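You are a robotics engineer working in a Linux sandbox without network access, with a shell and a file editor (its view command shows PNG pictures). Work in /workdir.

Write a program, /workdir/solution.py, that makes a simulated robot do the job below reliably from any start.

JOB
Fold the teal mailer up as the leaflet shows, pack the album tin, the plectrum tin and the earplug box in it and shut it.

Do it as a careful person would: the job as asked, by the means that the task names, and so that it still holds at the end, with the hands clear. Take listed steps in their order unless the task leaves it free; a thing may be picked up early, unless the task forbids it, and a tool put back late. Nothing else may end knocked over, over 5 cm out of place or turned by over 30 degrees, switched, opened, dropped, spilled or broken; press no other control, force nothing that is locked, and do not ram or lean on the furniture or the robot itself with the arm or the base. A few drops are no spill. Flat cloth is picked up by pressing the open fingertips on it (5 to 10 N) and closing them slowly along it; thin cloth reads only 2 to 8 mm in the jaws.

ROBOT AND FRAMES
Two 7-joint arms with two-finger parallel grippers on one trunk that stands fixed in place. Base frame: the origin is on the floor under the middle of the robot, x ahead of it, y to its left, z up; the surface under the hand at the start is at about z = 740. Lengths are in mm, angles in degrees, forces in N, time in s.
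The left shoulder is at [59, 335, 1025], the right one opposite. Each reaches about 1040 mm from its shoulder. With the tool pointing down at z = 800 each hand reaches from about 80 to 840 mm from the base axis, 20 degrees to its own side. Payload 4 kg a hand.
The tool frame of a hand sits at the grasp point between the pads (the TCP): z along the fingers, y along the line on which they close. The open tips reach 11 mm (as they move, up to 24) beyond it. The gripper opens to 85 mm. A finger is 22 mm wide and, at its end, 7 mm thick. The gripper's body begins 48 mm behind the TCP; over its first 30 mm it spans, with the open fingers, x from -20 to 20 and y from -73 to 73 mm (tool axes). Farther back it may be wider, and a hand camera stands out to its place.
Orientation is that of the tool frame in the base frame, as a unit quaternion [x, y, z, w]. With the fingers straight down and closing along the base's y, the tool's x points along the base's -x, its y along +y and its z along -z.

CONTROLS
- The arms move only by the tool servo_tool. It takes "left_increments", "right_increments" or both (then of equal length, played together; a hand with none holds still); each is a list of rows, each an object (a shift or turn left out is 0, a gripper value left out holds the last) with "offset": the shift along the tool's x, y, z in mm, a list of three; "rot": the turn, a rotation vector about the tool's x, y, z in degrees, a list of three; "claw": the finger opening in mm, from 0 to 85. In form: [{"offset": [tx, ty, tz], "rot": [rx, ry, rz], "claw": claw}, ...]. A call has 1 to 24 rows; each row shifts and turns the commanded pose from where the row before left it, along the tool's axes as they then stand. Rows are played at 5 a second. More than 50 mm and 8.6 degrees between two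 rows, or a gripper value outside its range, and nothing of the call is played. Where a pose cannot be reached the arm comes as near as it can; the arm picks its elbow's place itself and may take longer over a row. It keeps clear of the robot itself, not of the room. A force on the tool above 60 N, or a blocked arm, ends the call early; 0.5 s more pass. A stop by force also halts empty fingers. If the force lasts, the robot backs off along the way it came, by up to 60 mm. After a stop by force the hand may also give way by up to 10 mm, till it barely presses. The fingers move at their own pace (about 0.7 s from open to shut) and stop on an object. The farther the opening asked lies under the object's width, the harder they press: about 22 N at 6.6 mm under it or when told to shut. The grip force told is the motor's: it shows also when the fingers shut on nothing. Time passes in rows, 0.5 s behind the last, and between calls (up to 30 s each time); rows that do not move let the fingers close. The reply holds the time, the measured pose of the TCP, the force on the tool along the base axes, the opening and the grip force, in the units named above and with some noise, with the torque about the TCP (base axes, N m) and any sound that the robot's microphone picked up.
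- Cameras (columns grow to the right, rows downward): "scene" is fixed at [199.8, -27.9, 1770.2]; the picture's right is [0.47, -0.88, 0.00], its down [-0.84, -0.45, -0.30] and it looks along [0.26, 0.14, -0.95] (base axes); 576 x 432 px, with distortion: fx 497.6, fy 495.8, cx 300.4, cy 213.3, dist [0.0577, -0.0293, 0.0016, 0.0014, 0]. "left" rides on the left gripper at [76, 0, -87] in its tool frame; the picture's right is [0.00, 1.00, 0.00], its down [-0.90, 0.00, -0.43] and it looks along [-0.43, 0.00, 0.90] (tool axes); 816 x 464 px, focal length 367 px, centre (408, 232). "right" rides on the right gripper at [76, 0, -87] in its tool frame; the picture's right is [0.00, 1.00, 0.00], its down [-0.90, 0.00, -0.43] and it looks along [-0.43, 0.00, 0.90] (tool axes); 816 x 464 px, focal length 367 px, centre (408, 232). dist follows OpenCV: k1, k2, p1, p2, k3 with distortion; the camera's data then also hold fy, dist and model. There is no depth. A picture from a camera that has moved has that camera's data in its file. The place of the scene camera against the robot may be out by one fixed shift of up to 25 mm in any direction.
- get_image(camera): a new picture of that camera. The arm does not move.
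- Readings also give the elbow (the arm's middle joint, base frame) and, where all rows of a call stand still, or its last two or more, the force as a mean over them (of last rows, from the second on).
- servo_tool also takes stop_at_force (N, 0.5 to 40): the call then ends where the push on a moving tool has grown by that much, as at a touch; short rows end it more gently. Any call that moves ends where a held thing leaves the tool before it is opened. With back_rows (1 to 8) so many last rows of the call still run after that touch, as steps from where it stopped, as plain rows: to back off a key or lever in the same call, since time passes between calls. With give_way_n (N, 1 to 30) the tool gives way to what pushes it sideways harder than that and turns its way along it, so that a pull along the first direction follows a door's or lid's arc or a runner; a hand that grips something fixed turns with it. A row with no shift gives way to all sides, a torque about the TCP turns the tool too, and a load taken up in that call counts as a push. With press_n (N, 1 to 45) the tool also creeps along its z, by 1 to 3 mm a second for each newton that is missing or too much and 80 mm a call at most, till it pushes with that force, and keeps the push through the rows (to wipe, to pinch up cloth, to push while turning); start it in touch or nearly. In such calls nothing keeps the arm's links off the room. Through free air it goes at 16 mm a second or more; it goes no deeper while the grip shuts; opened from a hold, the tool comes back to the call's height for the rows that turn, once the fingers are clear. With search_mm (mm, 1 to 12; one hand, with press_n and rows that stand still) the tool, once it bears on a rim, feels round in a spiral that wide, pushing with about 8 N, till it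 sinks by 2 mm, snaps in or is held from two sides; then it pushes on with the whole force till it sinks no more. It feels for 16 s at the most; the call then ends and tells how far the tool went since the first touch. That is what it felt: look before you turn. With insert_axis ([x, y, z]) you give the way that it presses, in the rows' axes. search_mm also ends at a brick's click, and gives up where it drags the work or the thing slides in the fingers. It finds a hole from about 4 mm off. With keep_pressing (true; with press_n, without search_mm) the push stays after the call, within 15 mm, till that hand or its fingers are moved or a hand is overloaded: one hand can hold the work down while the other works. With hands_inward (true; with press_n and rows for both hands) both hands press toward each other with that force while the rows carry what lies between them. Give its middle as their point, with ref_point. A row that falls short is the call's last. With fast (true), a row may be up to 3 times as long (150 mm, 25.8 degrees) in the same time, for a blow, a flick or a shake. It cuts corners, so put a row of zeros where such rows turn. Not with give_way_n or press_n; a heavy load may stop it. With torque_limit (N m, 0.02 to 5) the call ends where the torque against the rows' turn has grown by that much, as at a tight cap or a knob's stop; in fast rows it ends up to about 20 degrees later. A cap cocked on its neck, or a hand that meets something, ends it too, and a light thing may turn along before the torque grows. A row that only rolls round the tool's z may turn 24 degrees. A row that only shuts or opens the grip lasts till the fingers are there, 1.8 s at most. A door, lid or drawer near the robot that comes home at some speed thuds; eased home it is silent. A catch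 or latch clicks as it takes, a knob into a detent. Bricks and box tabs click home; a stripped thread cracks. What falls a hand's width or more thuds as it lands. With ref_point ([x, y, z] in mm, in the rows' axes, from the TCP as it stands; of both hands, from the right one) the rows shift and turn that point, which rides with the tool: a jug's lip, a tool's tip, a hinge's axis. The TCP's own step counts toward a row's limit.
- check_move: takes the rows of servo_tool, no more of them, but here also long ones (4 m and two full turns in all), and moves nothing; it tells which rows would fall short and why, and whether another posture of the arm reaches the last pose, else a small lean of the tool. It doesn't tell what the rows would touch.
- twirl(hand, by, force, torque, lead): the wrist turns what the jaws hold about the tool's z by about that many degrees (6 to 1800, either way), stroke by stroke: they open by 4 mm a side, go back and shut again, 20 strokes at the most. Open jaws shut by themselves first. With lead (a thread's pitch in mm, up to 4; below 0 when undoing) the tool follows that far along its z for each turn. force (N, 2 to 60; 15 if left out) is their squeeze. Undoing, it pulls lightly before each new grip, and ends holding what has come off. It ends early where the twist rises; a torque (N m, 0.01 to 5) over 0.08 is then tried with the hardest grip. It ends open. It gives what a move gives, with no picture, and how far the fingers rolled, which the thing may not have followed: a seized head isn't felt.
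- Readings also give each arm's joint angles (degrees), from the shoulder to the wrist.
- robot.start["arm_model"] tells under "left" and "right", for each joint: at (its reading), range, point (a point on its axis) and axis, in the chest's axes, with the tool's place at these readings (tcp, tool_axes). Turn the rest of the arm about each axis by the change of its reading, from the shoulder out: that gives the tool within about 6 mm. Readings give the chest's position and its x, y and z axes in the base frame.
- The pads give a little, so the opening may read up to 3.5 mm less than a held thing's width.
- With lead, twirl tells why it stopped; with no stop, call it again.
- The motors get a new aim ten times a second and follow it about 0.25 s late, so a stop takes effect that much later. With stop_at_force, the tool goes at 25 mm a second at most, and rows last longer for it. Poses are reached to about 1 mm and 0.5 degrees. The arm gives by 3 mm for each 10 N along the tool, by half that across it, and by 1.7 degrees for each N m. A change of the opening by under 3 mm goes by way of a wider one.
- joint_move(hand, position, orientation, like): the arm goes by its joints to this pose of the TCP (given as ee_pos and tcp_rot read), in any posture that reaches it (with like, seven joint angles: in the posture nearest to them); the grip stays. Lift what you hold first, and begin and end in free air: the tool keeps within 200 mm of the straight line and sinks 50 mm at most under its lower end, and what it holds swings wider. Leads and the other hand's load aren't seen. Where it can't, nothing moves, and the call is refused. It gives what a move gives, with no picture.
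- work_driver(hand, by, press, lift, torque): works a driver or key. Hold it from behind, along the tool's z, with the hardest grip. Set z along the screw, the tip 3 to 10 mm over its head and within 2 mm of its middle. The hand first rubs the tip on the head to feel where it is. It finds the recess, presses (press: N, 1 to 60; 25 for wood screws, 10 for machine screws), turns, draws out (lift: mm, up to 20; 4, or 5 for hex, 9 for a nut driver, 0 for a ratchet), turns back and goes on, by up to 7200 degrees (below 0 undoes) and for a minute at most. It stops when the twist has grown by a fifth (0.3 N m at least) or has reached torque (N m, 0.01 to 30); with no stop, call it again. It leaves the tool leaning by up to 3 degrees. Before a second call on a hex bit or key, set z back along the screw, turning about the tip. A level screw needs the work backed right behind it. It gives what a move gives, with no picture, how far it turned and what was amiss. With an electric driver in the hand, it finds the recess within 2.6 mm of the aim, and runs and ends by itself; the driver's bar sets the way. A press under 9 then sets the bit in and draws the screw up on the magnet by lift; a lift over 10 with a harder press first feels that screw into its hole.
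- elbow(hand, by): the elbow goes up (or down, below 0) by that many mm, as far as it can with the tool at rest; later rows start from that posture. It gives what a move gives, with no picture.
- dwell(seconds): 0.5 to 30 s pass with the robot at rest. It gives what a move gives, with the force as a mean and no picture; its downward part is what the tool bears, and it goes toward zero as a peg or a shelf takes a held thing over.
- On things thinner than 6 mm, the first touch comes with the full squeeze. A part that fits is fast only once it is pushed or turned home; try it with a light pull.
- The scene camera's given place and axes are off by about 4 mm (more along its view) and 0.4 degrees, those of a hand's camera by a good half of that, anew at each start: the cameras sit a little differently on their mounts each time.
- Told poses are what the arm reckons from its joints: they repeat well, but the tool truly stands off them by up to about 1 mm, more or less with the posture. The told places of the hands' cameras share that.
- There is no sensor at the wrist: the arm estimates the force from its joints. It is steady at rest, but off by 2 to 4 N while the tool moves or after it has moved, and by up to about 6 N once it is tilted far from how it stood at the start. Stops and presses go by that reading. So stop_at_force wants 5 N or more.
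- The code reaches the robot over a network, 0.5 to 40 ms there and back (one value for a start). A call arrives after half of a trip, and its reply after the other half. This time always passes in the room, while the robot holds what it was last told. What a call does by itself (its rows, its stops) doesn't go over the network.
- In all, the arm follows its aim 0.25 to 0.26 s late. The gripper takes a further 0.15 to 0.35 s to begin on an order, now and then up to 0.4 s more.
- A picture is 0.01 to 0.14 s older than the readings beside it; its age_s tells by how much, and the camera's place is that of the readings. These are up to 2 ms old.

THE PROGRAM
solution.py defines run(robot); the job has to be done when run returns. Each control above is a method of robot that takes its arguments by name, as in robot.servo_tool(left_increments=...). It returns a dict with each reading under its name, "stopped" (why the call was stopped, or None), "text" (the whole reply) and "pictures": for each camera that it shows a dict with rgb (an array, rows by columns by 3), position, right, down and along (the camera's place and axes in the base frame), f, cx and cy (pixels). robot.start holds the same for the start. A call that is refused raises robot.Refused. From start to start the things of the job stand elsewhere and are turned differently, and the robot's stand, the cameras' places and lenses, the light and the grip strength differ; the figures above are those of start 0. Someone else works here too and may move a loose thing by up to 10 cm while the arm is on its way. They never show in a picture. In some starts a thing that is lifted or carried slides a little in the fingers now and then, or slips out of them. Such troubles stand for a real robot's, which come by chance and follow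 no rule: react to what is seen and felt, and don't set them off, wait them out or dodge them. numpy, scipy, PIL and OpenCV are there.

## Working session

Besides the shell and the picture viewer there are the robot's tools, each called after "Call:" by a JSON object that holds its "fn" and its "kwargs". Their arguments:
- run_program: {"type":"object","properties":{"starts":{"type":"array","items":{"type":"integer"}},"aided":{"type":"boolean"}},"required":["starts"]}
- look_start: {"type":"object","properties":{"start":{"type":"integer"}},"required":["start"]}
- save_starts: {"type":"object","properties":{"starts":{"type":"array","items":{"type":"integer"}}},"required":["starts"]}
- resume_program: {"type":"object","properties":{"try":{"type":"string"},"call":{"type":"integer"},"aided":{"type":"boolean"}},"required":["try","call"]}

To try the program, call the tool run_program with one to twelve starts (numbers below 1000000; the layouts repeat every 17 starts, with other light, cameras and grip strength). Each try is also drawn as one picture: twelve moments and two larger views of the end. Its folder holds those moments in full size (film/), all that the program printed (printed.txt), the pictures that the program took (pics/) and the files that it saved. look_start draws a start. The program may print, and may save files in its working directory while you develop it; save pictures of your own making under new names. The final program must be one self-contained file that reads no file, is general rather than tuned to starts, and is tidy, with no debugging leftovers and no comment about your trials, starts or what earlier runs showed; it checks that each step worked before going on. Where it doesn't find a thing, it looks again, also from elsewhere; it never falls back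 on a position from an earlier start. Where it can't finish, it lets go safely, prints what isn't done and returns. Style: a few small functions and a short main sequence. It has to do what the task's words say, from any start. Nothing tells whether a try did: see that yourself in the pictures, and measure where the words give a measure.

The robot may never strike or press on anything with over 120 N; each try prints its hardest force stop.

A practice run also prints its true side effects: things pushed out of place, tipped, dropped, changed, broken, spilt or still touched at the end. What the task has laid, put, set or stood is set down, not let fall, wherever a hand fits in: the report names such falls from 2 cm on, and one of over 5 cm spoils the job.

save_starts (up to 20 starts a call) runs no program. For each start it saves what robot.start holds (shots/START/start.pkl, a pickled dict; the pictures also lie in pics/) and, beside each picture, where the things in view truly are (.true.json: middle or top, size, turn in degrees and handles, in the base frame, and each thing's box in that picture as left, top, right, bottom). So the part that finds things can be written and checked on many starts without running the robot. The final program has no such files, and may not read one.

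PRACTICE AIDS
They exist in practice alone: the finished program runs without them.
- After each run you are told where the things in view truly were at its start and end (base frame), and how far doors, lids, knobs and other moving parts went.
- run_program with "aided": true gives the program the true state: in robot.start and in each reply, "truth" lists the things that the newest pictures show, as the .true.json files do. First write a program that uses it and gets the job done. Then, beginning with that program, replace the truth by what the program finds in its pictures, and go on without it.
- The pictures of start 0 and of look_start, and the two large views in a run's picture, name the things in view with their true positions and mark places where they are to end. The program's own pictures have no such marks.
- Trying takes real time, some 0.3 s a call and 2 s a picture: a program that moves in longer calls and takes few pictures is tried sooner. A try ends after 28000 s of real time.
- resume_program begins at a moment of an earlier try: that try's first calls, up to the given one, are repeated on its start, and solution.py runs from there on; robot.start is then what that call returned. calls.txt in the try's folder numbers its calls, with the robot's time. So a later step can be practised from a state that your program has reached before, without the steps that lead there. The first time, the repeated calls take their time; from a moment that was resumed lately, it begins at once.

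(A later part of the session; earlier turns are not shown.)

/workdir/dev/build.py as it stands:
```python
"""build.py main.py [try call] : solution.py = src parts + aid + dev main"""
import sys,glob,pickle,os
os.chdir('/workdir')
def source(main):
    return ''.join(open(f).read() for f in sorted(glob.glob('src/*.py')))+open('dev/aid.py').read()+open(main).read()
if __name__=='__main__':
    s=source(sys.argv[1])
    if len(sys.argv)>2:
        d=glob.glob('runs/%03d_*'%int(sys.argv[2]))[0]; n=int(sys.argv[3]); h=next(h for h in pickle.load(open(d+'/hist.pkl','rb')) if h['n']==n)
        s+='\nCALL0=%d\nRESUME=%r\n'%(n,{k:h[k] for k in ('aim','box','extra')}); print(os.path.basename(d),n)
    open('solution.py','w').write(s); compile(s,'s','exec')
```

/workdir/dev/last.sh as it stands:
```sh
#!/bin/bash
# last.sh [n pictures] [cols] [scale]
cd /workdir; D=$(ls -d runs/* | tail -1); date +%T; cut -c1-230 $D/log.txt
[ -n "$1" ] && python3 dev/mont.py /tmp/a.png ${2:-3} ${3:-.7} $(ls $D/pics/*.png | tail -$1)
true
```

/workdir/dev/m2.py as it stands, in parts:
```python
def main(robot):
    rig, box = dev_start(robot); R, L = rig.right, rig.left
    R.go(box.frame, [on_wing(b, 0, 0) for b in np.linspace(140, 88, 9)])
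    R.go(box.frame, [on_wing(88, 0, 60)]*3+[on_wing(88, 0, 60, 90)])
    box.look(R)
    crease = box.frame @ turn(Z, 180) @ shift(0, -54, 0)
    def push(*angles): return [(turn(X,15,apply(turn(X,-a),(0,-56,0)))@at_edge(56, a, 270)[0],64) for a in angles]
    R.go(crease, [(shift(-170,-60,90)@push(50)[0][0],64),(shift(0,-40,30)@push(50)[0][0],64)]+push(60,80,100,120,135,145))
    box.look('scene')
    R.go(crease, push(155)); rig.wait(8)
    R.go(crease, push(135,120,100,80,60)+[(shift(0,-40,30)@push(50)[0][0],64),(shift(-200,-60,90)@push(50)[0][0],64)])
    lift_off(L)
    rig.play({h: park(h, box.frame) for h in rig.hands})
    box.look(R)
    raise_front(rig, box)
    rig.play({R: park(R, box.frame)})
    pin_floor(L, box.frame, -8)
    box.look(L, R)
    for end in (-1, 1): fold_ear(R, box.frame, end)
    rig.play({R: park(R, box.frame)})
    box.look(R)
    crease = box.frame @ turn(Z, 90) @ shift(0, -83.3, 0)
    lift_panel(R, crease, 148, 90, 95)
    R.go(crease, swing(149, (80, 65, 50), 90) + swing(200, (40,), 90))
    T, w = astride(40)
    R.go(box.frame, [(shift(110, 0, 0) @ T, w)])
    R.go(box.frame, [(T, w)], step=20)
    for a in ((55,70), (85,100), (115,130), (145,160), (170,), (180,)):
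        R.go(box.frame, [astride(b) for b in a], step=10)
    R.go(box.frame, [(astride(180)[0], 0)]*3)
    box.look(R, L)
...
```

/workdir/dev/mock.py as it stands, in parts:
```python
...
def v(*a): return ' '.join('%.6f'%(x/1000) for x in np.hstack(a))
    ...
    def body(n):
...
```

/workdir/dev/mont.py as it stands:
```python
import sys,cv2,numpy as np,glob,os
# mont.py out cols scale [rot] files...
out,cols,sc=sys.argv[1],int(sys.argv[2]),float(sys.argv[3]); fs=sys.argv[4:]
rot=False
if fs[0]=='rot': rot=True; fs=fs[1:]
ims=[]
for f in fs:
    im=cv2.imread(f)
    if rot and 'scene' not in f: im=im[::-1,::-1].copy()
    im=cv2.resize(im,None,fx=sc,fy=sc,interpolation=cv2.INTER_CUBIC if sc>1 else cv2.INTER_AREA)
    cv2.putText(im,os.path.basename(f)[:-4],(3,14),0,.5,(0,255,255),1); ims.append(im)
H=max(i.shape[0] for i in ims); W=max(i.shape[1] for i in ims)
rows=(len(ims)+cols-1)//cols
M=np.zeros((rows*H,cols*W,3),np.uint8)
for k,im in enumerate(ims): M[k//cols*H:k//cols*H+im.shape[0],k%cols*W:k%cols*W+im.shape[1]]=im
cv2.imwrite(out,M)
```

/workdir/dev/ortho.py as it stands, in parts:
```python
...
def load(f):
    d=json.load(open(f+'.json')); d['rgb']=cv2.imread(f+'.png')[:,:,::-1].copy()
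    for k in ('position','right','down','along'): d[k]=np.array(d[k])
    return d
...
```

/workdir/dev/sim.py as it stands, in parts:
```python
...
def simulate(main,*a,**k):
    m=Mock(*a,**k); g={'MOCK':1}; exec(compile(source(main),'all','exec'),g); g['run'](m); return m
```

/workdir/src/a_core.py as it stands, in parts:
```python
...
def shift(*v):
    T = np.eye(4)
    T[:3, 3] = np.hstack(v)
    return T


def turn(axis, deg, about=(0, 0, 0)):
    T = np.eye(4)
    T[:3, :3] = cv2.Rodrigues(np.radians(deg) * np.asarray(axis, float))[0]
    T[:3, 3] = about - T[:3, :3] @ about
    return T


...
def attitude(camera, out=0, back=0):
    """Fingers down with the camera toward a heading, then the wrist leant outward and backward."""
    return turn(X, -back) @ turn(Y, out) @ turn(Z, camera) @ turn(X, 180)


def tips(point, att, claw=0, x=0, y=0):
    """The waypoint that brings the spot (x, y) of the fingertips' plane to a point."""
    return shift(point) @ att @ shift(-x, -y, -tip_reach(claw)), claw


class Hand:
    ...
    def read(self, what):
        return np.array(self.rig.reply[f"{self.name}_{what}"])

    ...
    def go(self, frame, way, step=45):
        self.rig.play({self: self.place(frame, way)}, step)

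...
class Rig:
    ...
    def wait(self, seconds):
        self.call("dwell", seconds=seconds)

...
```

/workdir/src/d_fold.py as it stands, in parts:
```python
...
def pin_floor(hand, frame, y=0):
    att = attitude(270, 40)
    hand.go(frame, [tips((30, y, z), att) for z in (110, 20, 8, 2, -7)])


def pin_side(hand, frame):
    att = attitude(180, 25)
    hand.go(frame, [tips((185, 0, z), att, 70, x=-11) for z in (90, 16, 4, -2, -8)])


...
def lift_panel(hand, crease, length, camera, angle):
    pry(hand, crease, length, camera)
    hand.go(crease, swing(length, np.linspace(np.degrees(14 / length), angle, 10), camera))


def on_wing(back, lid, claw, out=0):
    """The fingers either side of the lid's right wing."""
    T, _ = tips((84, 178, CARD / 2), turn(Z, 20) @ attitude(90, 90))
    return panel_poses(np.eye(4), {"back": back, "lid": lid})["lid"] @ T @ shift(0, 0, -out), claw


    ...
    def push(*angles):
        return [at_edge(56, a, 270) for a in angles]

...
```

```bash
cd /workdir; cat dev/mock.py dev/sim.py; cat /tmp/t1.py /tmp/t2.py; cut -c1-200 runs/019_start1/log.txt | head -24
```

```text
"""Rough offline stand-in, built from my own measurements, for clearance checks."""
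import sys; sys.path.insert(0,'/workdir/dev')
import numpy as np, mujoco, cv2, copy
from scipy.spatial.transform import Rotation as Rot
from scipy.spatial import ConvexHull
from kin import ARM
exec(open('/workdir/src/a_core.py').read())
def v(*a): return ' '.join('%.6f'%(x/1000) for x in np.hstack(a))
def bar(n,p,q,hx,hy,extra=''):
    p,q=np.array(p,float),np.array(q,float); d=q-p; a=np.arctan2(-d[0],d[1])
    return f'<geom name="{n}" class="h" pos="{v(0,(p+q)/2)}" size="{v(hx,hy,np.linalg.norm(d)/2+3)}" euler="{a} 0 0"/>'
def hand_xml(h):
    s=f'<body name="{h}" gravcomp="1"><freejoint name="{h}"/><inertial pos="0 0 0" mass="2" diaginertia=".02 .02 .02"/>'
    B=lambda n,p,z,e='': f'<geom name="{h[0]}.{n}" class="h" pos="{v(p)}" size="{v(z)}" {e}/>'
    s+=B('palm',(0,0,-74),(15,26,26))+B('palm2',(0,0,-85),(18,42,14))+B('cyl',(0,0,-135),(38.5,35),'type="cylinder"')+B('wrist',(0,0,-260),(44,90),'type="cylinder"')
    s+=B('backbox',(-44,0,-101),(12,16,21))+B('camera',(82,0,-100),(14,14,14),'euler="0 -.445 0"')+B('bracket',(55,0,-115),(20,5,4),'euler="0 -.445 0"')+B('white',(58,0,-151),(24,46,14))
    eq=''
    for k,e in (('a',''),('b','euler="0 0 3.14159265"')):
        n=h[0]+'.'; J=lambda j: f'<joint name="{h}{k}{j}" axis="1 0 0" armature=".003" damping=".05"/><inertial pos="0 0 0" mass=".02" diaginertia="1e-5 1e-5 1e-5"/>'
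        s+=f'<body {e}><body pos="{v(0,13.2,-77.5)}" gravcomp="1">{J(1)}{bar(n+"link"+k,(0,0),(37,44),19.5,5.5)}<body pos="{v(0,37,44)}" gravcomp="1">{J(2)}'
        s+=B('pad'+k,(0,-4.45,25.45),(11,3.25,18.75),'rgba=".6 .6 .6 1"')+B('finger'+k,(0,2,19),(8,3.3,19))+bar(n+'foll'+k,(0,3),(18,-6.5),13.5,6.5)+'</body></body>'
        s+=f'<body pos="{v(0,30.6,-83.5)}" gravcomp="1">{J(3)}{bar(n+"drv"+k,(0,0),(31.5,-4),9,7)}{bar(n+"knuckle"+k,(31.5,-4),(37,44),14,6)}</body></body>'
        eq+=f'<joint joint1="{h}{k}2" joint2="{h}{k}1" polycoef="0 -1 0 0 0"/><joint joint1="{h}{k}3" joint2="{h}{k}1"/>'
    eq+=f'<joint joint1="{h}a1" joint2="{h}b1"/>'
    return s+'</body>',eq
LEN={'front':160,'back':160,'lid':144,'flap':134,'ear':65,'wing':95,'wall':108,'top':102,'inner':102}
ITEMS={'album tin':(82,50),'plectrum tin':(60,36),'earplug box':(66,42)}
def build(limit):
    meshes=''
    def body(n):
        nonlocal meshes
        par,pt,ax,out=PANELS[n]; o=np.array(pt,float); po=np.array(PANELS[par][1]) if par else o
        P=np.array(out)-o
        if n.endswith('top'): P=P*[.8,1]+[np.sign(pt[0])*.7,0]
        meshes+=f'<mesh name="{n}" vertex="{v(*[(x,y,z) for x,y in P for z in (-1.3,1.3)])}"/>'
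        s=f'<body name="{n}" pos="{v(o-po,0)}">'+(f'<joint name="{n}" axis="{v(ax*1000)}" range="-1.6 {np.radians(limit)}" armature="2e-5" damping=".002" frictionloss=".003"/>' if par else '<freejoint name="floor"/>')
        s+=f'<geom name="{n}" type="mesh" mesh="{n}" density="190" rgba=".2 .6 .6 1"/>'
        return s+''.join(body(c) for c in PANELS if PANELS[c][0]==n)+'</body>'
    b=body('floor'); hl,el=hand_xml('left'); hr,er=hand_xml('right')
    it=''.join(f'<body name="{n}"><freejoint name="{n}"/><geom name="{n}" type="box" size="{v(a/2,c/2,8)}" mass=".04" rgba=".8 .3 .2 1"/></body>' for n,(a,c) in ITEMS.items())
    return mujoco.MjModel.from_xml_string(f'''<mujoco><compiler angle="radian"/><option timestep=".001" integrator="implicitfast" cone="elliptic" impratio="20"/>
<default><geom friction=".45" solref=".003 1" solimp=".97 .995 .0005"/><equality solref=".003 1" solimp=".99 .999 .001"/><default class="h"><geom type="box" friction=".7" rgba=".3 .3 .3 1" mass="0"/></default></default><asset>{meshes}</asset>
<worldbody><geom name="table" type="plane" pos="0 0 .74" size="2 2 1"/>{b}{hl}{hr}{it}</worldbody><equality>{el}{er}</equality></mujoco>''')
class Refused(Exception): pass
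class Mock:
    Refused=Refused
    def __init__(s,x,y,yaw,folds={},items=((450,380,0),(600,380,0),(650,-330,0)),limit=170):
        s.m=m=build(limit); s.d=d=mujoco.MjData(m)
            n=m.geom(g).name
            m.geom_contype[g],m.geom_conaffinity[g]=(2,1) if n[:2]=='l.' else (4,1) if n[:2]=='r.' else (1,1)
        def put(n,T): d.joint(n).qpos[:]=np.r_[T[:3,3]/1000,Rot.from_matrix(T[:3,:3]).as_quat(scalar_first=True)]
        s.put=put; put('floor',on_table(x,y,yaw)@shift(0,0,1.3))
        for n,p in zip(ITEMS,items): put(n,on_table(*p[:3])@shift(0,0,8+(p[3] if len(p)>3 else 0)))
        s.names=[n for n in PANELS if n!='floor']; s.qa=np.array([m.joint(n).qposadr[0] for n in s.names]); s.ji=np.array([m.joint(n).id for n in s.names])
        s.k=np.array([LEN[n.split()[-1]] for n in s.names])*.001
        s.rest=np.array([folds.get(n,0.) for n in s.names],float); d.qpos[s.qa]=np.radians(s.rest); s.peak=abs(s.rest)*2
        s.locked={'left':False,'right':False}
        for h in s.locked:
            if folds.get(h+' inner',0)==90:
                s.locked[h]=True
                for k in ('wall','top','inner'): s.rest[s.names.index(h+' '+k)]=51
        s.aim={};s.claw={};s.w={};s.q={}
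        for h,g in (('left',1),('right',-1)):
            s.aim[h]=shift(480,g*250,1030)@attitude(180); put(h,s.aim[h]); s.claw[h]=s.w[h]=85.; s.q[h]=np.array([-10,25,-38,82,15,78,150.])
        mujoco.mj_forward(m,d); s.film=[]; s.notes={}; s.n=0; s.sound=''; s.run({h:(s.aim[h],85) for h in s.aim},.3); s.start=s.reply(); s.verbose=True
    def T(s,n):
        T=shift(s.d.body(n).xpos*1000); T[:3,:3]=s.d.body(n).xmat.reshape(3,3); return T
    def width(s,h):
        a=s.d.joint(h+'a1').qpos[0]; return 2*(13.2+37*np.cos(a)-44*np.sin(a)-7.7)
    def run(s,goals,dur):
        m,d=s.m,s.d; n=max(1,int(round(dur/.01))); a0=dict(s.aim)
        rv={h:Rot.from_matrix(a0[h][:3,:3].T@g[0][:3,:3]).as_rotvec(degrees=True) for h,g in goals.items()}
        for h,g in goals.items(): s.claw[h]=g[1]
        for i in range(n):
            for h in s.aim:
                if h in goals: s.aim[h]=shift((goals[h][0][:3,3]-a0[h][:3,3])*(i+1)/n)@a0[h]@turn(rv[h],(i+1)/n)
                j=m.joint(h); qa,da=j.qposadr[0],j.dofadr[0]
                R=np.zeros(9); mujoco.mju_quat2Mat(R,d.qpos[qa+3:qa+7]); R=R.reshape(3,3)
                K=np.array([1400,1400,2700]); d.qfrc_applied[da:da+3]=K*(s.aim[h][:3,3]/1000-d.qpos[qa:qa+3])
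                d.qfrc_applied[da+3:da+6]=35*cv2.Rodrigues(R.T@s.aim[h][:3,:3])[0].ravel(); m.dof_damping[da:da+6]=np.r_[K,35,35,35]*.08
                s.w[h]+=np.clip((s.claw[h] if s.claw[h]>0 else -7)-s.w[h],-1.3,1.3); ja=m.joint(h+'a1').dofadr[0]
                d.qfrc_applied[ja]=np.clip((s.width(h)-max(s.w[h],-.3 if s.width(h)<.5 else -7))*3.3,-22,22)*.11; m.dof_damping[ja]=1.
            th=np.degrees(d.qpos[s.qa]); s.peak=np.maximum(s.peak,abs(th))
            up=.65*(th-11.6); s.rest=np.where((up>s.rest)&(th>s.rest+11.6),np.maximum(s.rest+(up-s.rest)*.01/3,up-.2*abs(up)),s.rest)
            dn=np.where(th<-11.6,.65*(th+11.6),(th+11.6)*1.3); s.rest=np.where((dn<s.rest)&(th<s.rest-11.6),s.rest+(dn-s.rest)*.01/.5,s.rest)
            m.qpos_spring[s.qa]=np.radians(s.rest); m.jnt_stiffness[s.ji]=s.k*4.5*11.6/(7.5+.35*np.maximum(s.peak,11.6))*(1+s.peak/500)
            for h,g in (('left',-1),('right',1)):
                b=m.body(h+' inner').id; F=s.T('floor'); p=apply(np.linalg.inv(F)@s.T(h+' inner'),(g*69,0,0))
                if not s.locked[h] and abs(g*p[0]-76.4)<1.2 and p[2]<6: s.locked[h]=True; s.sound+='click '
                if s.locked[h]:
                    for k in ('wall','top','inner'):
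                        i_=s.names.index(h+' '+k); m.qpos_spring[s.qa[i_]]=np.pi/2; m.jnt_stiffness[s.ji[i_]]=6
            mujoco.mj_step(m,d,10)
            if i%4==0:
                f=np.zeros(6)
                for c in range(d.ncon):
                    a,b=m.geom(d.contact.geom[c,0]).name,m.geom(d.contact.geom[c,1]).name
                    if '.' in b: a,b=b,a
                    if '.' in a:
                        mujoco.mj_contactForce(m,d,c,f); k=a+'>'+b; s.notes[k]=max(s.notes.get(k,0),f[0])
        for h in goals:
            s.q[h],e,er=ARM[h].ik(s.aim[h][:3,3],s.aim[h][:3,:3],s.q[h],it=12,null=3)
            if e>1.5 or er>1: s.notes['!IK '+h]=max(e,er,s.notes.get('!IK '+h,0))
            lim=np.minimum(s.q[h]-ARM[h].rng[:,0],ARM[h].rng[:,1]-s.q[h])
            if lim.min()<8: s.notes['!lim %s j%d'%(h,lim.argmin()+1)]=s.q[h][lim.argmin()]
        L=[g for g in range(m.ngeom) if m.geom_contype[g]==2]; R=[g for g in range(m.ngeom) if m.geom_contype[g]==4]
        dd,a,b=min((mujoco.mj_geomDistance(m,d,a,b,.04,None),a,b) for a in L for b in R)
        if dd<.03: k='!near '+m.geom(a).name+' '+m.geom(b).name; s.notes[k]=min(s.notes.get(k,99),dd*1000)
        s.film.append((s.n,d.time,d.qpos.copy()))
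    def folds(s): return dict(zip(s.names,np.degrees(s.d.qpos[s.qa])))
    def reply(s):
        r={'stopped':None,'text':s.sound,'clock':s.d.time,'mock':(s.T('floor')@shift(0,0,-1.3),s.folds(),{n:s.T(n) for n in ITEMS}),'notes':s.notes}; s.sound=''; s.notes={}
        for h in s.aim:
            T=s.T(h); r[h+'_ee_pos']=T[:3,3].tolist(); r[h+'_tcp_rot']=Rot.from_matrix(T[:3,:3]).as_quat().tolist(); r[h+'_gripper_width']=s.width(h)
            r[h+'_wrist_force']=((T[:3,3]-s.aim[h][:3,3])*[1.4,1.4,2.7]).tolist(); r[h+'_joint angles']=s.q[h].tolist(); r[h+'_elbow']=ARM[h].fk(s.q[h])[2][3].tolist()
        return r
    def servo_tool(s,left_increments=None,right_increments=None,**kw):
        s.n+=1; rows={h:r for h,r in (('left',left_increments),('right',right_increments)) if r}
        for i in range(len(list(rows.values())[0])):
            s.run({h:(s.aim[h]@shift(r[i]['offset'])@turn(r[i]['rot'],1),r[i]['claw']) for h,r in rows.items()},.2)
        s.run({},.5); return s.reply()
    def dwell(s,seconds): s.n+=1; s.run({},seconds); return s.reply()
    def get_image(s,camera): s.n+=1; return s.reply()
    def joint_move(s,hand,position,orientation,like=None):
        s.n+=1; T=shift(position); T[:3,:3]=Rot.from_quat(orientation).as_matrix(); s.aim[hand]=T; s.put(hand,T)
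        s.q[hand]=ARM[hand].ik(T[:3,3],T[:3,:3],like or s.q[hand])[0]; s.run({},.2); return s.reply()
    def draw(s,qpos,views,size=420,scale=1.1,centre=(0,0,90)):
        m=s.m; d=mujoco.MjData(m); d.qpos[:]=qpos; mujoco.mj_kinematics(m,d); out=[]
        F=shift(d.body('floor').xpos*1000); F[:3,:3]=d.body('floor').xmat.reshape(3,3); F=on_table(*F[:2,3],heading(F))
        for az,el in views:
            V=np.linalg.inv(F@shift(centre)@turn(Z,az)@turn(X,-90-el)); im=np.full((size,size,3),235,np.uint8); zb=np.full((size,size),1e9); U,W=np.meshgrid(np.arange(size),np.arange(size))
            for g in range(1,m.ngeom):
                z=m.geom_size[g]
                if m.geom_type[g]==7: i=m.geom_dataid[g]; P=m.mesh_vert[m.mesh_vertadr[i]:m.mesh_vertadr[i]+m.mesh_vertnum[i]]
                elif m.geom_type[g]==5: P=np.array([(z[0]*np.cos(a),z[0]*np.sin(a),k*z[1]) for a in np.arange(12)*np.pi/6 for k in (-1,1)])
                else: P=np.array([(a,b,c) for a in (-1,1) for b in (-1,1) for c in (-1,1)])*z
                P=apply(V,(P@d.geom_xmat[g].reshape(3,3).T+d.geom_xpos[g])*1000)*scale+size/2; H=ConvexHull(P)
                for e in np.unique(H.equations.round(3),axis=0):
                    if e[2]>-.02: continue
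                    pts=cv2.convexHull(P[abs(P@e[:3]+e[3])<.6][:,:2].round().astype(np.int32)); mk=np.zeros((size,size),np.uint8)
                    if pts is None: continue
                    cv2.fillConvexPoly(mk,pts,1); cv2.polylines(mk,[pts],True,2); dep=-(e[0]*U+e[1]*W+e[3])/e[2]; ok=(mk>0)&(dep<zb)
                    col=m.geom_rgba[g,2::-1]*255*(.6+.6*abs(e[:3]@[.3,.5,.8])); zb[ok]=dep[ok]; im[ok]=np.clip(col,0,255); im[ok&(mk==2)]=col*.4
            if el==0: cv2.line(im,(0,int(size/2+centre[2]*scale)),(size,int(size/2+centre[2]*scale)),(0,0,0))
            out.append(im)
        return out
    def sheet(s,times,views=((0,0),(90,0)),path='/tmp/a.png',**kw):
        cols=[]
        for t in times:
            n,tt,q=min(s.film,key=lambda f:abs(f[1]-t)); im=np.vstack(s.draw(q,views,**kw)); cv2.putText(im,'%d %.1fs'%(n,tt),(4,16),0,.55,(0,0,200),1); cols.append(im)
        cv2.imwrite(path,np.hstack(cols))
import sys; sys.path.insert(0,'/workdir/dev')
from mock import *
from build import source
def simulate(main,*a,**k):
    m=Mock(*a,**k); g={'MOCK':1}; exec(compile(source(main),'all','exec'),g); g['run'](m); return m
import sys; sys.path.insert(0,'/workdir/dev')
from sim import *
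m=simulate('dev/m1.py',429,-82,-85)
import sys; sys.path.insert(0,'/workdir/dev')
from sim import *
m=simulate('dev/m2.py',460,-50,-90,{'front':77,'back':75,'right front ear':79,'right back ear':78})
25 60s main R [84.8 59.4 128.2] e [1.7 0.3 2.9] w 3.1 F [-0.3 -0.2 10.8] BOX [452.8 -49.3 -90.8 0.0] lid=2 back=87
26 63s main R [172.0 60.1 157.7] e [-0.7 -0.2 -0.2] w 60.5 F [-1.1 -0.4 7.5]
28 68s main R [-0.8 36.3 46.7] e [-0.9 -0.4 0.9] w 64.4 F [0.3 0.0 3.3] back=122 lid=12
29 70s main R [-1.0 23.7 35.6] e [-1.0 4.6 6.1] w 65.1 F [1.4 5.4 9.1] back=139 Lbe=-4 Rbe=-4
31 71s main R [-1.2 20.7 31.8] e [-1.2 6.5 11.2] w 63.7 F [2.9 7.1 18.7] back=144 Lbe=-14 Rbe=-14
32 79s main BOX [451.8 -49.7 -91.1 0.0] back=149 Lbe=-29 Rbe=-29
33 80s main R [-1.5 37.0 42.4] e [-201.5 -130.3 -87.8] w 64.4 F [-0.0 1.8 2.5] BOX [447.4 -48.6 -91.0 0.0] back=124 Lbe=-12 Rbe=-12 stopped in row 3 (right hand): the held thing left the tool; the com
34 83s main L [-172.8 10.1 7.0] e [1.7 0.7 9.7] w 72.4 F [0.3 -2.1 26.5] R [199.5 166.9 130.0] e [0.2 -0.8 -0.2] w 64.4 F [-0.4 -0.6 2.9] back=90
35 84s lift_off L [-173.4 11.0 31.4] e [0.7 1.5 -35.0] w 69.3 F [2.5 0.8 -1.0] stopped in row 2 (left hand): the held thing left the tool; the commanded pose is now the measured one
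36 86s lift_off L [-175.3 8.0 65.2] e [-1.2 -1.3 -1.5] w 70.3 F [0.6 0.9 -1.1] R [200.9 167.0 130.6] e [1.4 -0.4 0.4] w 64.4 F [-0.2 0.2 2.1]
37 90s main L [-243.6 -15.3 214.2] e [-1.1 0.0 -1.3] w 70.3 F [1.2 0.8 0.1] R [244.0 -13.9 215.0] e [0.6 -0.2 1.0] w 64.4 F [-2.3 0.2 3.7]
39 92s raise_front R [0.6 -145.5 100.3] e [0.1 -0.4 0.2] w 64.4 F [0.5 1.8 4.0]
40 95s pin_floor L [-33.6 -5.1 5.1] e [-0.4 -1.9 12.1] w 0.0 F [-3.3 -4.6 28.5] BOX [455.0 -52.1 -92.1 0.0] Lwing=26 back=42 lid=105 Lbe=-5
41 97s pry R [-1.9 -140.2 1.1] e [-0.1 0.2 1.1] w 64.4 F [-0.4 -0.8 3.8]
42 99s pry R [0.7 -138.0 8.9] e [0.6 -0.0 1.3] w 64.4 F [0.4 -0.4 1.8]
43 101s lift_panel R [-0.7 -96.1 50.2] e [0.7 -0.3 1.1] w 64.4 F [-0.6 -0.7 2.4]
44 102s raise_front R [0.3 -150.6 14.0] e [0.5 -1.0 0.3] w 64.4 F [-0.2 -0.1 3.8]
45 103s lift_off L [-37.3 -6.3 61.8] e [-1.2 -1.9 -1.2] w 0.0 F [2.4 1.5 -1.5] BOX [455.7 -55.0 -92.4 0.0] Lwing=12 lid=63 back=63 Lbe=-9
46 108s pin_side L [-180.1 -14.2 5.9] e [-0.1 1.5 8.6] w 72.4 F [0.7 -1.4 23.8] BOX [456.2 -54.0 -93.1 0.0] back=65 lid=58
47 111s raise_front R [-3.3 -24.2 25.0] e [1.0 -0.5 0.3] w 64.4 F [-0.2 1.8 2.4] back=62 lid=55
49 119s raise_front R [0.7 -143.3 98.5] e [0.3 -0.7 0.1] w 64.4 F [0.9 0.4 3.7] back=64
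50 120s lift_off L [-181.0 -15.2 30.8] e [-1.4 -0.2 -35.6] w 68.9 F [1.4 1.5 -1.6] stopped in row 2 (left hand): the held thing left the tool; the commanded pose is now the measured one
51 121s lift_off L [-179.7 -16.5 66.9] e [0.1 -1.4 0.1] w 70.7 F [0.3 0.8 -0.4] R [0.2 -142.5 99.1] e [0.2 -0.0 0.7] w 64.4 F [1.9 -0.6 2.7]
52 124s main R [238.3 -20.2 214.2] e [-0.0 -0.2 0.2] w 64.4 F [-0.0 0.8 3.7]
```

View /workdir/start0/pics/000_scene.png

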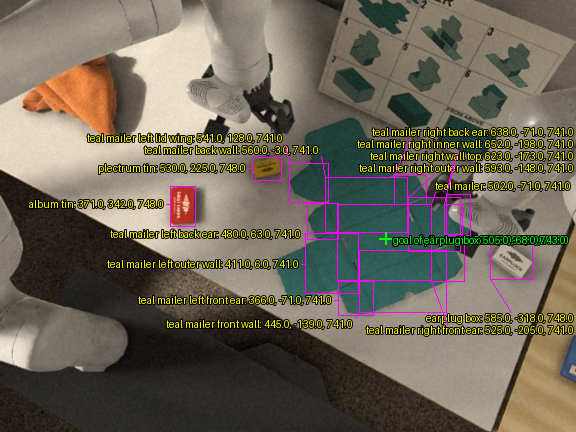

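```bash
cd /workdir; python3 - <<'E'
import re
s=open('src/d_fold.py').read()
s=s.replace("att = attitude(270, 40)\n    hand.go(frame, [tips((30, y, z), att) for z in (110, 20, 8, 2, -7)])","att = attitude(270, 40, -12)\n    hand.go(frame, [tips((30, y, z), att) for z in (110, 20, 8, 2, -7)])")
open('src/d_fold.py','w').write(s)
s=open('dev/m2.py').read()
s=s.replace("turn(X,15,apply","turn(X,np.interp(a,(95,135),(30,5)),apply")
s=s.replace("push(155)); rig.wait(8)","push(154)); rig.wait(6)")
s=s.replace("pin_floor(L, box.frame, -8)","pin_floor(L, box.frame, 0)")
open('dev/m2.py','w').write(s)
E
cat > /tmp/t2.py <<'E'
import sys; sys.path.insert(0,'/workdir/dev')
from sim import *
s=open('dev/m2.py').read()
s=s.replace("    R.go(box.frame, [on_wing(b, 0, 0) for b in np.linspace(140, 88, 9)])\n    R.go(box.frame, [on_wing(88, 0, 60)]*3+[on_wing(88, 0, 60, 90)])","    pin_side(L, box.frame); R.go(box.frame, [(shift(230, 150, 200) @ attitude(130, 45), 70), on_wing(88, 0, 60, 90)])")
open('/tmp/m.py','w').write(s)
m=simulate('/tmp/m.py',460,-50,-90,{'back':80})
E
time python3 /tmp/t2.py | cut -c1-220
```

```text
1 4s pin_side L [-175.0 0.0 7.0] e [0.1 0.0 10.1] w 70.7 BOX [460.0 -50.0 -90.0 0.0] back=78
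2 9s main R [173.5 59.5 157.8] e [0.0 -0.0 0.0] w 60.0
4 15s main R [0.1 55.1 50.0] e [0.1 0.8 -0.2] w 64.0 back=101 {!lim right j6 117} {!IK right 70} {!lim right j4 2} {r.backbox>lid 0}
5 16s main R [0.0 24.2 35.6] e [0.0 4.7 4.3] w 64.2 back=141 Rbe=-5 Lbe=-5
7 17s main R [0.0 22.0 32.7] e [0.0 6.9 8.9] w 64.4 back=144 Rbe=-10 Lbe=-10
8 23s main BOX [459.1 -49.9 -90.2 0.0]
9 26s main R [199.3 161.5 127.4] e [0.0 0.0 -0.0] w 64.0 back=85 Rbe=-0 Lbe=-0 {!IK right 61} {!lim right j6 117} {!lim right j4 2}
10 27s lift_off L [-175.0 0.4 66.6] e [-0.0 -0.0 -0.0] w 70.0
11 31s main L [-243.2 -19.8 215.4] e [0.0 -0.0 -0.0] w 70.0 R [242.5 -18.8 213.9] e [0.0 -0.0 -0.0] w 64.0 {!IK right 8} {!lim right j6 114}
13 33s raise_front R [-0.0 -145.0 100.0] e [-0.0 -0.0 0.0] w 64.0
14 36s pin_floor L [-31.6 5.3 7.3] e [-1.6 0.4 13.9] w -4.4
15 38s pry R [-1.3 -138.6 0.6] e [0.1 -5.9 0.7] w 64.0 {!near l.camera r.knucklea 29}
16 40s pry R [0.5 -137.6 7.4] e [0.4 -6.8 -0.1] w 63.9 front=11
17 42s lift_panel R [-1.0 -92.0 49.8] e [0.2 -2.9 0.8] w 64.1 BOX [460.1 -50.4 -89.7 0.1] front=69
18 43s raise_front R [-1.8 -143.1 13.5] e [-0.0 -0.0 0.0] w 64.0 front=30
19 44s lift_off L [-30.3 4.0 63.0] e [-0.0 -0.0 -0.0] w -0.3
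20 48s pin_side L [-175.4 0.4 7.0] e [0.1 0.0 10.1] w 70.7
21 51s raise_front R [-1.1 -22.6 33.3] e [-0.4 -5.1 8.5] w 65.0 BOX [461.7 -50.2 -89.3 0.0] front=144 Rfe=-9 Lfe=-9
23 59s raise_front R [-2.7 -137.2 98.3] e [-0.0 -0.0 -0.0] w 64.0 front=84 Rfe=-0 Lfe=-0
24 60s lift_off L [-175.3 -0.3 66.6] e [-0.0 0.0 -0.0] w 70.0
25 62s main R [241.8 -27.7 213.9] e [0.0 0.0 -0.0] w 64.0
26 66s pin_floor L [-31.9 -2.5 7.2] e [-1.6 0.6 13.9] w -4.4
29 71s fold_ear R [60.3 -25.2 17.4] e [2.4 0.6 0.3] w -0.5 BOX [462.9 -50.2 -89.4 0.0] Rfe=137
31 76s fold_ear R [165.4 -21.8 50.0] e [0.0 0.0 -0.0] w -0.3 Rfe=78
32 80s fold_ear R [59.2 29.7 17.1] e [1.9 -1.2 0.1] w -0.6 BOX [459.5 -49.4 -92.1 0.1] back=67 Rbe=137
34 86s fold_ear R [164.6 32.4 50.0] e [0.0 0.0 -0.0] w -0.3 back=85 Rbe=78
35 88s main R [241.4 -5.4 208.3] e [-0.0 -0.0 -0.0] w -0.3 BOX [460.4 -49.4 -92.3 0.1]
37 92s pry R [243.6 -0.9 0.6] e [3.6 0.2 0.7] w 64.0
38 93s pry R [242.7 0.5 7.8] e [4.6 1.8 0.2] w 64.3 BOX [461.4 -49.0 -92.1 0.0] Rtop=5 Rinner=4
39 95s lift_panel R [82.3 -2.9 130.4] e [-0.0 0.0 -0.0] w 64.0 Rwall=2 Rtop=6 Rinner=3
40 97s main R [248.4 -5.4 116.4] e [0.0 0.0 -0.0] w 64.0 BOX [462.3 -48.8 -91.6 0.1]
41 100s main R [186.3 -14.0 72.9] e [0.0 0.0 0.0] w 49.4
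42 102s main R [76.5 -12.7 73.0] e [0.2 0.1 0.0] w 49.4 Rfe=85
43 103s main R [74.4 -12.7 64.2] e [0.2 0.1 0.0] w 44.1
44 104s main R [74.1 -12.7 56.2] e [0.2 0.1 0.0] w 36.6
45 104s main R [74.7 -12.8 47.3] e [0.2 0.1 0.0] w 29.0
46 106s main R [77.1 -12.8 42.9] e [0.2 0.1 -0.0] w 18.4
47 106s main R [78.8 -12.8 41.6] e [0.2 0.1 -0.0] w 14.3
48 107s main R [81.0 -12.8 40.3] e [0.1 0.1 0.0] w 9.9
49 108s main R [80.4 -12.9 40.5] e [-0.4 0.1 0.1] w 2.4 Rfe=89
52 110s main R [80.1 -10.0 42.2] e [0.0 -0.0 0.0] w 40.0 Rfe=78
53 111s main R [80.1 -10.0 162.2] e [-0.0 0.0 -0.0] w 40.0
real	0m15.302s
user	0m14.564s
sys	0m0.173s
```

```bash
cd /workdir; python3 - <<'E'
s=open('dev/m2.py').read()
s=s.replace("np.interp(a,(95,135),(30,5))","np.interp(a,(50,80,100,135),(12,27,30,5))")
s=s.replace("lift_panel(R, crease, 148, 90, 95)","lift_panel(R, crease, 148.7, 90, 95)")
open('dev/m2.py','w').write(s)
s=open('dev/mock.py').read()
s=s.replace("""        return s+''.join(body(c)""","""        if n.endswith('inner'): s+=''.join(f'<geom name="tab{n[0]}{y}" type="box" pos="{v(np.sign(pt[0])*69,y,0)}" size="{v(1.8,9,1.3)}" mass="0" rgba="1 1 1 1"/>' for y in (-28,28))
        return s+''.join(body(c)""")
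s=s.replace("(4,1) if n[:2]=='r.' else (1,1)","(4,1) if n[:2]=='r.' else (0,6) if n[:4] in ('tabl','tabr') and n!='table' else (1,1)")
open('dev/mock.py','w').write(s)
E
python3 /tmp/t2.py | cut -c1-220 | sed -n '3,9p;31,60p'; python3 dev/build.py dev/m2.py 15 24
```

```text
4 15s main R [0.1 54.8 49.5] e [0.1 0.8 -0.2] w 64.0 back=101 {r.backbox>lid 0}
5 16s main R [0.0 24.2 35.6] e [0.0 4.7 4.4] w 64.2 back=141 Rbe=-5 Lbe=-5
7 17s main R [0.0 21.9 32.7] e [0.0 6.9 9.0] w 64.4 back=144 Rbe=-10 Lbe=-10
8 23s main BOX [459.1 -49.9 -90.2 0.0]
9 26s main R [199.3 162.8 130.6] e [0.0 0.0 -0.0] w 64.0 back=85 Rbe=-0 Lbe=-0
10 27s lift_off L [-175.0 0.4 66.6] e [-0.0 -0.0 -0.0] w 70.0
11 31s main L [-243.2 -19.8 215.4] e [0.0 -0.0 -0.0] w 70.0 R [242.5 -18.8 213.9] e [0.0 -0.0 -0.0] w 64.0
40 97s main R [248.8 -5.1 116.4] e [0.0 0.0 -0.0] w 64.0
41 100s main R [186.8 -13.7 72.9] e [0.0 0.0 0.0] w 49.4
42 102s main R [76.9 -12.5 73.0] e [0.1 0.1 0.0] w 49.4 Rfe=84
43 103s main R [74.9 -12.5 64.2] e [0.1 0.1 0.0] w 44.1
44 104s main R [74.5 -12.5 56.2] e [0.1 0.1 0.0] w 36.6
45 105s main R [75.1 -12.5 47.3] e [0.1 0.1 0.0] w 29.0
46 106s main R [77.5 -12.6 42.9] e [0.1 0.1 -0.0] w 18.4
47 107s main R [79.2 -12.6 41.6] e [0.1 0.1 -0.0] w 14.3
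48 108s main R [81.4 -12.6 40.3] e [0.1 0.1 0.0] w 9.9
49 109s main R [80.4 -12.6 40.5] e [-0.8 0.1 0.1] w 2.4 Rfe=89
52 110s main R [80.1 -10.0 42.2] e [0.0 -0.0 0.0] w 40.0 Rfe=78
53 111s main R [80.1 -10.0 162.2] e [-0.0 -0.0 -0.0] w 40.0 BOX [464.1 -48.8 -91.1 0.0]
015_start1 24
```

Call:
{"fn": "resume_program", "kwargs": {"try": "015_start1", "call": 24, "aided": true}}

```text
start 1: the program ran to its end; ended at 178 s after 57 calls; force stops 0; side effects: order box is still touched; picture: runs/020_start1/film.png
truly, at the start (base frame, mm): teal mailer middle [429.0, -82.0, 741.0], turned -85.0 degrees; album tin middle [444.0, 276.0, 748.0], turned -146.0 degrees; teal mailer inside top [433.0, -81.0, 743.0], turned -85.0 degrees; plectrum tin middle [640.0, 145.0, 748.0], turned -165.0 degrees; earplug box middle [663.0, -289.0, 748.0], turned 156.0 degrees; teal mailer left inner wall middle [413.0, 114.0, 741.0], turned to 0.0 degrees (shut 90.0, open 0.0); teal mailer left wall top middle [416.0, 76.0, 741.0], turned to 0.0 degrees (shut 90.0, open 0.0); teal mailer left back ear middle [508.0, 29.0, 741.0], turned to 0.0 degrees (shut 90.0, open 0.0); teal mailer left outer wall middle [419.0, 37.0, 741.0], turned to -0.0 degrees (shut 90.0, open 0.0); teal mailer left lid wing middle [597.0, 31.0, 741.0], turned to 0.0 degrees (shut 90.0, open 0.0); teal mailer right back ear middle [526.0, -178.0, 741.0], turned to 0.0 degrees (shut 90.0, open 0.0); teal mailer right wall top middle [443.0, -239.0, 741.0], turned to 0.0 degrees (shut 90.0, open 0.0); teal mailer right outer wall middle [440.0, -200.0, 741.0], turned to -0.0 degrees (shut 90.0, open 0.0); teal mailer right inner wall middle [446.0, -277.0, 741.0], turned to 0.0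 degrees (shut 90.0, open 0.0); teal mailer right lid wing middle [614.0, -164.0, 741.0], turned to 0.0 degrees (shut 90.0, open 0.0); teal mailer back wall middle [519.0, -74.0, 741.0], turned to -0.0 degrees (shut 90.0, open 0.0)
truly, at the end (base frame, mm): teal mailer middle [444.0, -75.0, 741.0], turned -95.0 degrees; teal mailer inside top [448.0, -76.0, 743.0], turned -95.0 degrees; plectrum tin middle [640.0, 145.0, 748.0], turned -165.0 degrees; earplug box middle [669.0, -266.0, 748.0], turned 162.0 degrees; teal mailer left outer wall middle [454.0, 43.0, 742.0], turned to 0.3 degrees (shut 90.0, open 0.0); teal mailer right inner wall middle [436.0, -168.0, 851.0], turned to 49.5 degrees (shut 90.0, open 0.0); teal mailer left front ear middle [365.0, 36.0, 742.0], turned to 1.3 degrees (shut 90.0, open 0.0); teal mailer left wall top middle [458.0, 82.0, 742.0], turned to -0.2 degrees (shut 90.0, open 0.0); teal mailer left back ear middle [530.0, 21.0, 767.0], turned to -6.7 degrees (shut 90.0, open 0.0); teal mailer right wall top middle [436.0, -161.0, 814.0], turned to -57.5 degrees (shut 90.0, open 0.0); teal mailer front wall middle [355.0, -67.0, 742.0], turned to 0.1 degrees (shut 90.0, open 0.0); teal mailer right lid wing middle [507.0, -168.0, 847.0], turned to 56.1 degrees (shut 90.0, open 0.0); teal mailer back wall middle [520.0, -82.0, 770.0], turned to 51.8 degrees (shut 90.0, open 0.0); teal mailer tuck flap middle [527.0, -83.0, 933.0], turned to -0.2 degrees (shut 90.0, open 0.0); teal mailer left inner wall middle [461.0, 120.0, 742.0], turned to 0.2 degrees (shut 90.0, open 0.0); teal mailer left lid wing middle [544.0, 15.0, 849.0], turned to 2.4 degrees (shut 90.0, open 0.0)
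truly, parts that move: teal mailer left inner wall turns from 90 (shut) to 0 (open) degrees: 0 at the start, 0 to 0.8 on the way, 0.2 at the end; teal mailer left wall top turns from 90 (shut) to 0 (open) degrees: 0 at the start, -0.8 to 0 on the way, -0.2 at the end; teal mailer left back ear turns from 90 (shut) to 0 (open) degrees: 0 at the start, -27.8 to 0 on the way, -6.7 at the end; teal mailer left outer wall turns from 90 (shut) to 0 (open) degrees: -0 at the start, -0.1 to 0.7 on the way, 0.3 at the end; teal mailer left lid wing turns from 90 (shut) to 0 (open) degrees: 0 at the start, 0 to 16 on the way, 2.4 at the end; teal mailer right back ear turns from 90 (shut) to 0 (open) degrees: 0 at the start, -27.8 to 158.3 on the way, 118.2 at the end; teal mailer right wall top turns from 90 (shut) to 0 (open) degrees: 0 at the start, -140 to 22.8 on the way, -57.5 at the end; teal mailer right outer wall turns from 90 (shut) to 0 (open) degrees: -0 at the start, -0 to 129.9 on the way, 92.8 at the end
```

```bash
cd /workdir; dev/last.sh 3 | grep -v "lift_off" | cut -c1-170
```

```text
15:16:08
25 60s main R [84.8 59.5 128.2] e [1.6 0.5 3.0] w 3.1 F [1.1 -0.6 10.0] BOX [452.9 -49.3 -90.8 0.0] lid=2 back=86
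26 63s main R [172.0 60.3 157.4] e [-0.6 -0.3 -0.4] w 60.5 F [-1.5 -0.0 6.4]
28 68s main R [-0.3 53.5 49.8] e [-0.3 -0.4 0.1] w 64.4 F [0.9 0.1 3.1] back=102 lid=10
29 70s main R [-0.8 25.2 37.0] e [-0.6 5.3 5.7] w 64.8 F [-0.4 7.3 10.0] back=139 lid=12 Lbe=-4 Rbe=-4
31 72s main R [-1.1 22.0 33.5] e [-0.9 6.6 9.8] w 64.4 F [1.9 7.5 16.9] back=144 Lbe=-13 Rbe=-13
32 78s main back=148 Lbe=-28 Rbe=-28
33 79s main R [4.4 40.3 42.9] e [-198.7 -134.9 -88.4] w 67.2 F [0.1 0.0 3.1] BOX [441.2 -45.4 -91.1 0.0] back=122 Lbe=-11 Rbe=-11 stopped in row 3 (right hand): the held 
34 82s main L [-169.4 14.6 6.0] e [1.9 0.1 8.6] w 72.4 F [1.6 -1.0 23.2] R [200.5 173.8 131.1] e [-1.4 -0.9 0.3] w 64.4 F [-0.3 -0.2 2.4] back=104
37 89s main L [-238.3 -9.3 213.7] e [0.2 -0.3 -1.7] w 70.0 F [0.2 1.9 0.4] R [248.4 -9.4 214.4] e [1.1 0.6 0.4] w 64.4 F [-0.3 -3.2 2.2]
39 92s raise_front R [0.6 -145.4 101.1] e [0.2 -0.5 1.0] w 64.4 F [1.6 -0.1 3.5]
40 95s pin_floor L [-27.5 -2.6 6.2] e [-0.5 -1.5 13.2] w 0.0 F [-5.3 -6.5 34.6] BOX [444.7 -41.7 -98.4 0.0] lid=100 Lwing=15 back=53 Lbe=-7
41 97s pry R [20.7 -136.7 0.9] e [1.2 -2.5 0.9] w 64.4 F [0.0 -4.4 4.8]
42 98s pry R [18.6 -135.8 9.1] e [0.3 -0.2 1.5] w 64.4 F [-0.4 -0.2 2.5] BOX [448.4 -42.5 -97.3 0.0]
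43 101s lift_panel R [13.6 -94.1 50.0] e [0.7 -0.5 0.9] w 64.4 F [0.3 -1.7 2.9]
44 102s raise_front R [19.8 -146.8 15.0] e [0.7 0.3 1.3] w 64.4 F [-0.3 0.9 4.4]
46 107s pin_side L [-171.6 -26.9 5.4] e [-0.3 3.5 7.9] w 73.1 F [-0.2 1.5 21.3]
47 110s raise_front R [5.2 -21.9 24.5] e [0.6 -0.4 -0.2] w 64.4 F [-0.6 1.1 2.6] back=64 lid=50 Rbe=-8
49 118s raise_front R [21.5 -139.9 99.3] e [1.0 -0.5 0.9] w 64.4 F [-0.9 1.7 2.8] back=72
51 122s main R [246.7 5.6 215.1] e [0.9 0.3 1.1] w 64.4 F [-1.2 -0.8 3.9]
52 126s pin_floor L [-58.3 -5.9 6.1] e [0.6 -0.6 13.0] w 0.0 F [-4.1 -5.6 35.0] BOX [442.1 -74.0 -95.2 0.0]
55 131s fold_ear R [58.4 -26.0 18.4] e [0.7 -0.4 1.3] w 0.0 F [-2.9 -1.5 5.2]
57 137s fold_ear R [165.1 -22.1 51.0] e [0.4 0.5 0.9] w 0.0 F [-2.6 -1.4 5.8]
58 142s fold_ear R [57.8 25.1 18.1] e [0.1 0.4 1.1] w 0.0 F [0.1 -2.3 5.2] Rbe=136 back=79 Lwing=2
60 148s fold_ear R [165.6 22.3 50.7] e [1.1 0.8 0.7] w 0.0 F [-2.2 -1.6 8.0] Rbe=78
61 150s main R [238.9 -20.4 208.9] e [-0.3 0.2 0.6] w 0.0 F [-1.3 -0.0 2.8]
63 153s pry R [247.2 -1.4 0.8] e [6.4 -0.1 0.9] w 64.0 F [14.4 -0.8 3.4] BOX [442.8 -74.8 -95.3 0.0]
64 155s pry R [246.0 0.0 8.8] e [7.3 0.5 1.3] w 64.0 F [12.2 0.9 4.7] Rinner=5 Rtop=5
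65 157s lift_panel R [82.4 -0.3 132.4] e [0.2 0.4 1.2] w 64.0 F [4.2 -0.5 5.2] Rinner=15 Rwing=104 Rtop=23 back=58 Rwall=78 Rbe=82
66 159s main R [248.4 -0.8 117.6] e [0.3 0.1 1.2] w 64.0 F [1.3 0.3 2.2] Rinner=6 back=72 lid=48 Rtop=10
67 162s main R [185.9 -10.5 73.8] e [-0.2 -0.0 0.7] w 50.4 F [-3.2 -3.0 6.2] Rwall=34
68 165s main R [77.8 -10.0 76.1] e [1.8 1.0 3.1] w 49.7 F [4.8 -0.1 9.3] Rinner=-39 Rtop=-27 Rwall=98 Rbe=109 back=64
69 166s main R [76.3 -9.2 67.7] e [2.3 1.5 3.4] w 45.1 F [4.4 1.0 11.5] Rinner=-49 Rtop=-21 Rwall=103 Rwing=117 Rbe=121 back=62
70 166s main R [74.3 -8.8 62.5] e [0.9 1.7 6.0] w 38.1 F [3.5 0.7 15.1] Rinner=-53 Rtop=-19 Rwall=108 Rwing=130 Rbe=131
71 168s main R [66.8 -8.7 62.6] e [-6.7 1.8 14.5] w 32.5 F [-7.5 -2.7 32.4] Rinner=-36 Rtop=-34 Rwall=115 Rwing=146 Rbe=146 back=54
72 169s main R [63.8 -8.5 58.7] e [-11.7 2.0 15.4] w 20.3 F [-14.1 -2.0 31.4] Rinner=65 Rtop=-129 Rwall=120 Rwing=102 Rbe=158 back=50
73 171s main R [60.7 -8.4 59.9] e [-16.1 2.2 18.0] w 17.1 F [-16.9 -4.1 33.0] Rinner=72 Rwall=122 Rbe=155 Lbe=-5 back=46
74 172s main R [58.8 -8.3 61.9] e [-19.7 2.0 21.6] w 11.9 F [-19.1 -3.9 37.3] Rinner=80 Rtop=-124 Rwing=105 back=44
75 173s main R [58.1 -8.5 64.8] e [-20.5 1.8 24.3] w 3.1 F [-21.2 -5.3 45.6] Rinner=89 Rtop=-119 Rwall=117 Rbe=143
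78 175s main R [66.8 -8.3 55.0] e [-12.3 1.7 12.5] w 42.3 F [-12.1 -3.5 24.4] Rinner=64 Rtop=-140 Rwall=130 Rbe=146 Lbe=-3 Rwing=76
79 176s main R [76.8 -10.5 94.5] e [-2.5 0.1 -67.6] w 39.5 F [0.8 -0.4 4.5] BOX [443.9 -75.4 -95.0 0.0] Rinner=50 Rtop=-60 Rwall=93 Rwing=62 Lbe=-6 Rbe=118 back=50 stoppe
80 178s main L [-58.2 -6.1 6.4] e [1.9 0.8 13.2] w 0.0 F [-2.7 -4.6 31.0] R [82.5 -10.5 160.8] e [2.8 0.5 -1.3] w 39.5 F [0.6 -0.7 1.7] Rtop=-58 Rwing=56 back=52
```

```bash
cd /workdir; python3 - <<'E'
import pickle
H=pickle.load(open('runs/020_start1/hist.pkl','rb'))
for h in H:
    if 31<=h['n']<=40:
        t={t['name']:t for t in h['reply']['truth']}
        print(h['n'],h['control'],h['reply']['clock'],[(k[12:],t[k].get('now')) for k in t if k[12:] in('back wall','lid','right back ear','left back ear','right outer wall','left outer wall')],t.get('teal mailer',{}).get('centre'))
        if h['n']==33: print(h['reply']['text'][:1500])
E
python3 dev/mont.py /tmp/a.png 3 .7 $(ls runs/020_start1/pics/*.png | head -6|tail -6); ls runs/020_start1/pics/ runs/020_start1/film
```

```text
31 servo_tool 71.5 [('back wall', 143.7), ('left outer wall', 0.0), ('lid', 12.0), ('left back ear', -13.2), ('right back ear', -13.2)] [452.0, -50.0, 741.0]
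32 dwell 78.0 [('back wall', 148.3), ('left outer wall', -0.0), ('lid', 12.0), ('left back ear', -27.8), ('right back ear', -27.8)] [452.0, -50.0, 741.0]
33 servo_tool 79.1 [('back wall', 121.8), ('left outer wall', 0.0), ('lid', 12.0), ('left back ear', -11.1), ('right back ear', -11.1), ('right outer wall', 0.0)] [441.0, -45.0, 741.0]
clock: 79.1
left_ee_pos: [460.2, 130.4, 762.2]
left_tcp_rot: [-0.689, 0.692, -0.15, -0.155]
left_wrist_force: [-0.3, -0.1, 3.9]
left_ft_torque: [0.1, 0.46, -0.01]
left_gripper_width: 69.6
left_grip_force: 1.8
left_joint angles: [-12.1, 48.5, -32.0, 113.5, -3.7, 18.8, 84.2]
left_elbow: [365.0, 402.1, 1306.2]
right_ee_pos: [483.5, -50.6, 799.6]
right_tcp_rot: [0.998, -0.009, -0.065, -0.001]
right_wrist_force: [0.0, -0.1, 3.1]
right_ft_torque: [-0.17, -0.3, -0.01]
right_gripper_width: 67.2
right_grip_force: 0.0
right_joint angles: [26.3, 46.9, -7.9, 84.7, 2.2, 54.8, -34.4]
right_elbow: [337.0, -199.0, 1313.1]
right joints allow a turn about the tool's z of: [180.0, -250.0]
chest position: [-0.2, -0.3, 1024.6]
chest axes: [[1.0, 0.0, 0.0002], [0.0, 1.0, 0.0002], [-0.0002, -0.0002, 1.0]]
stopped in row 3 (right hand): the held thing left the tool; the commanded pose is now the measured one
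34 servo_tool 82.3 [('left outer wall', -0.0), ('left back ear', -11.1), ('back wall', 104.2), ('right back ear', -11.1), ('lid', 12.5)] [441.0, -46.0, 742.0]
35 servo_tool 83.3 [('left outer wall', 0.0), ('left back ear', -11.1), ('back wall', 89.2), ('right back ear', -11.1), ('lid', 12.6)] [442.0, -45.0, 741.0]
36 servo_tool 85.3 [('left back ear', -11.1), ('left outer wall', 0.0), ('lid', 12.6), ('back wall', 89.2), ('right back ear', -11.1)] [442.0, -45.0, 741.0]
37 servo_tool 89.4 [('left back ear', -11.1), ('right back ear', -11.1), ('left outer wall', 0.0), ('right outer wall', 0.0)] [442.0, -45.0, 741.0]
38 get_image 89.4 [('left back ear', -11.1), ('right back ear', -11.1), ('left outer wall', 0.0), ('right outer wall', 0.0)] [442.0, -45.0, 741.0]
39 servo_tool 91.7 [('lid', 12.6), ('back wall', 89.2), ('right outer wall', 0.0), ('left outer wall', 0.0)] [442.0, -45.0, 741.0]
40 servo_tool 94.8 [('left outer wall', 0.7), ('lid', 100.2), ('back wall', 52.8), ('left back ear', -7.0)] [445.0, -42.0, 741.0]
runs/020_start1/film:
00_51s.png
01_63s.png
02_69s.png
03_78s.png
04_89s.png
05_95s.png
06_107s.png
07_116s.png
08_135s.png
09_155s.png
10_165s.png
11_178s.png

runs/020_start1/pics/:
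038_right.json
038_right.png
042_scene.json
042_scene.png
053_right.json
053_right.png
073_left.json
073_left.png
074_right.json
074_right.png
084_right.json
084_right.png
100_right.json
100_right.png
101_left.json
101_left.png
106_right.json
106_right.png
```

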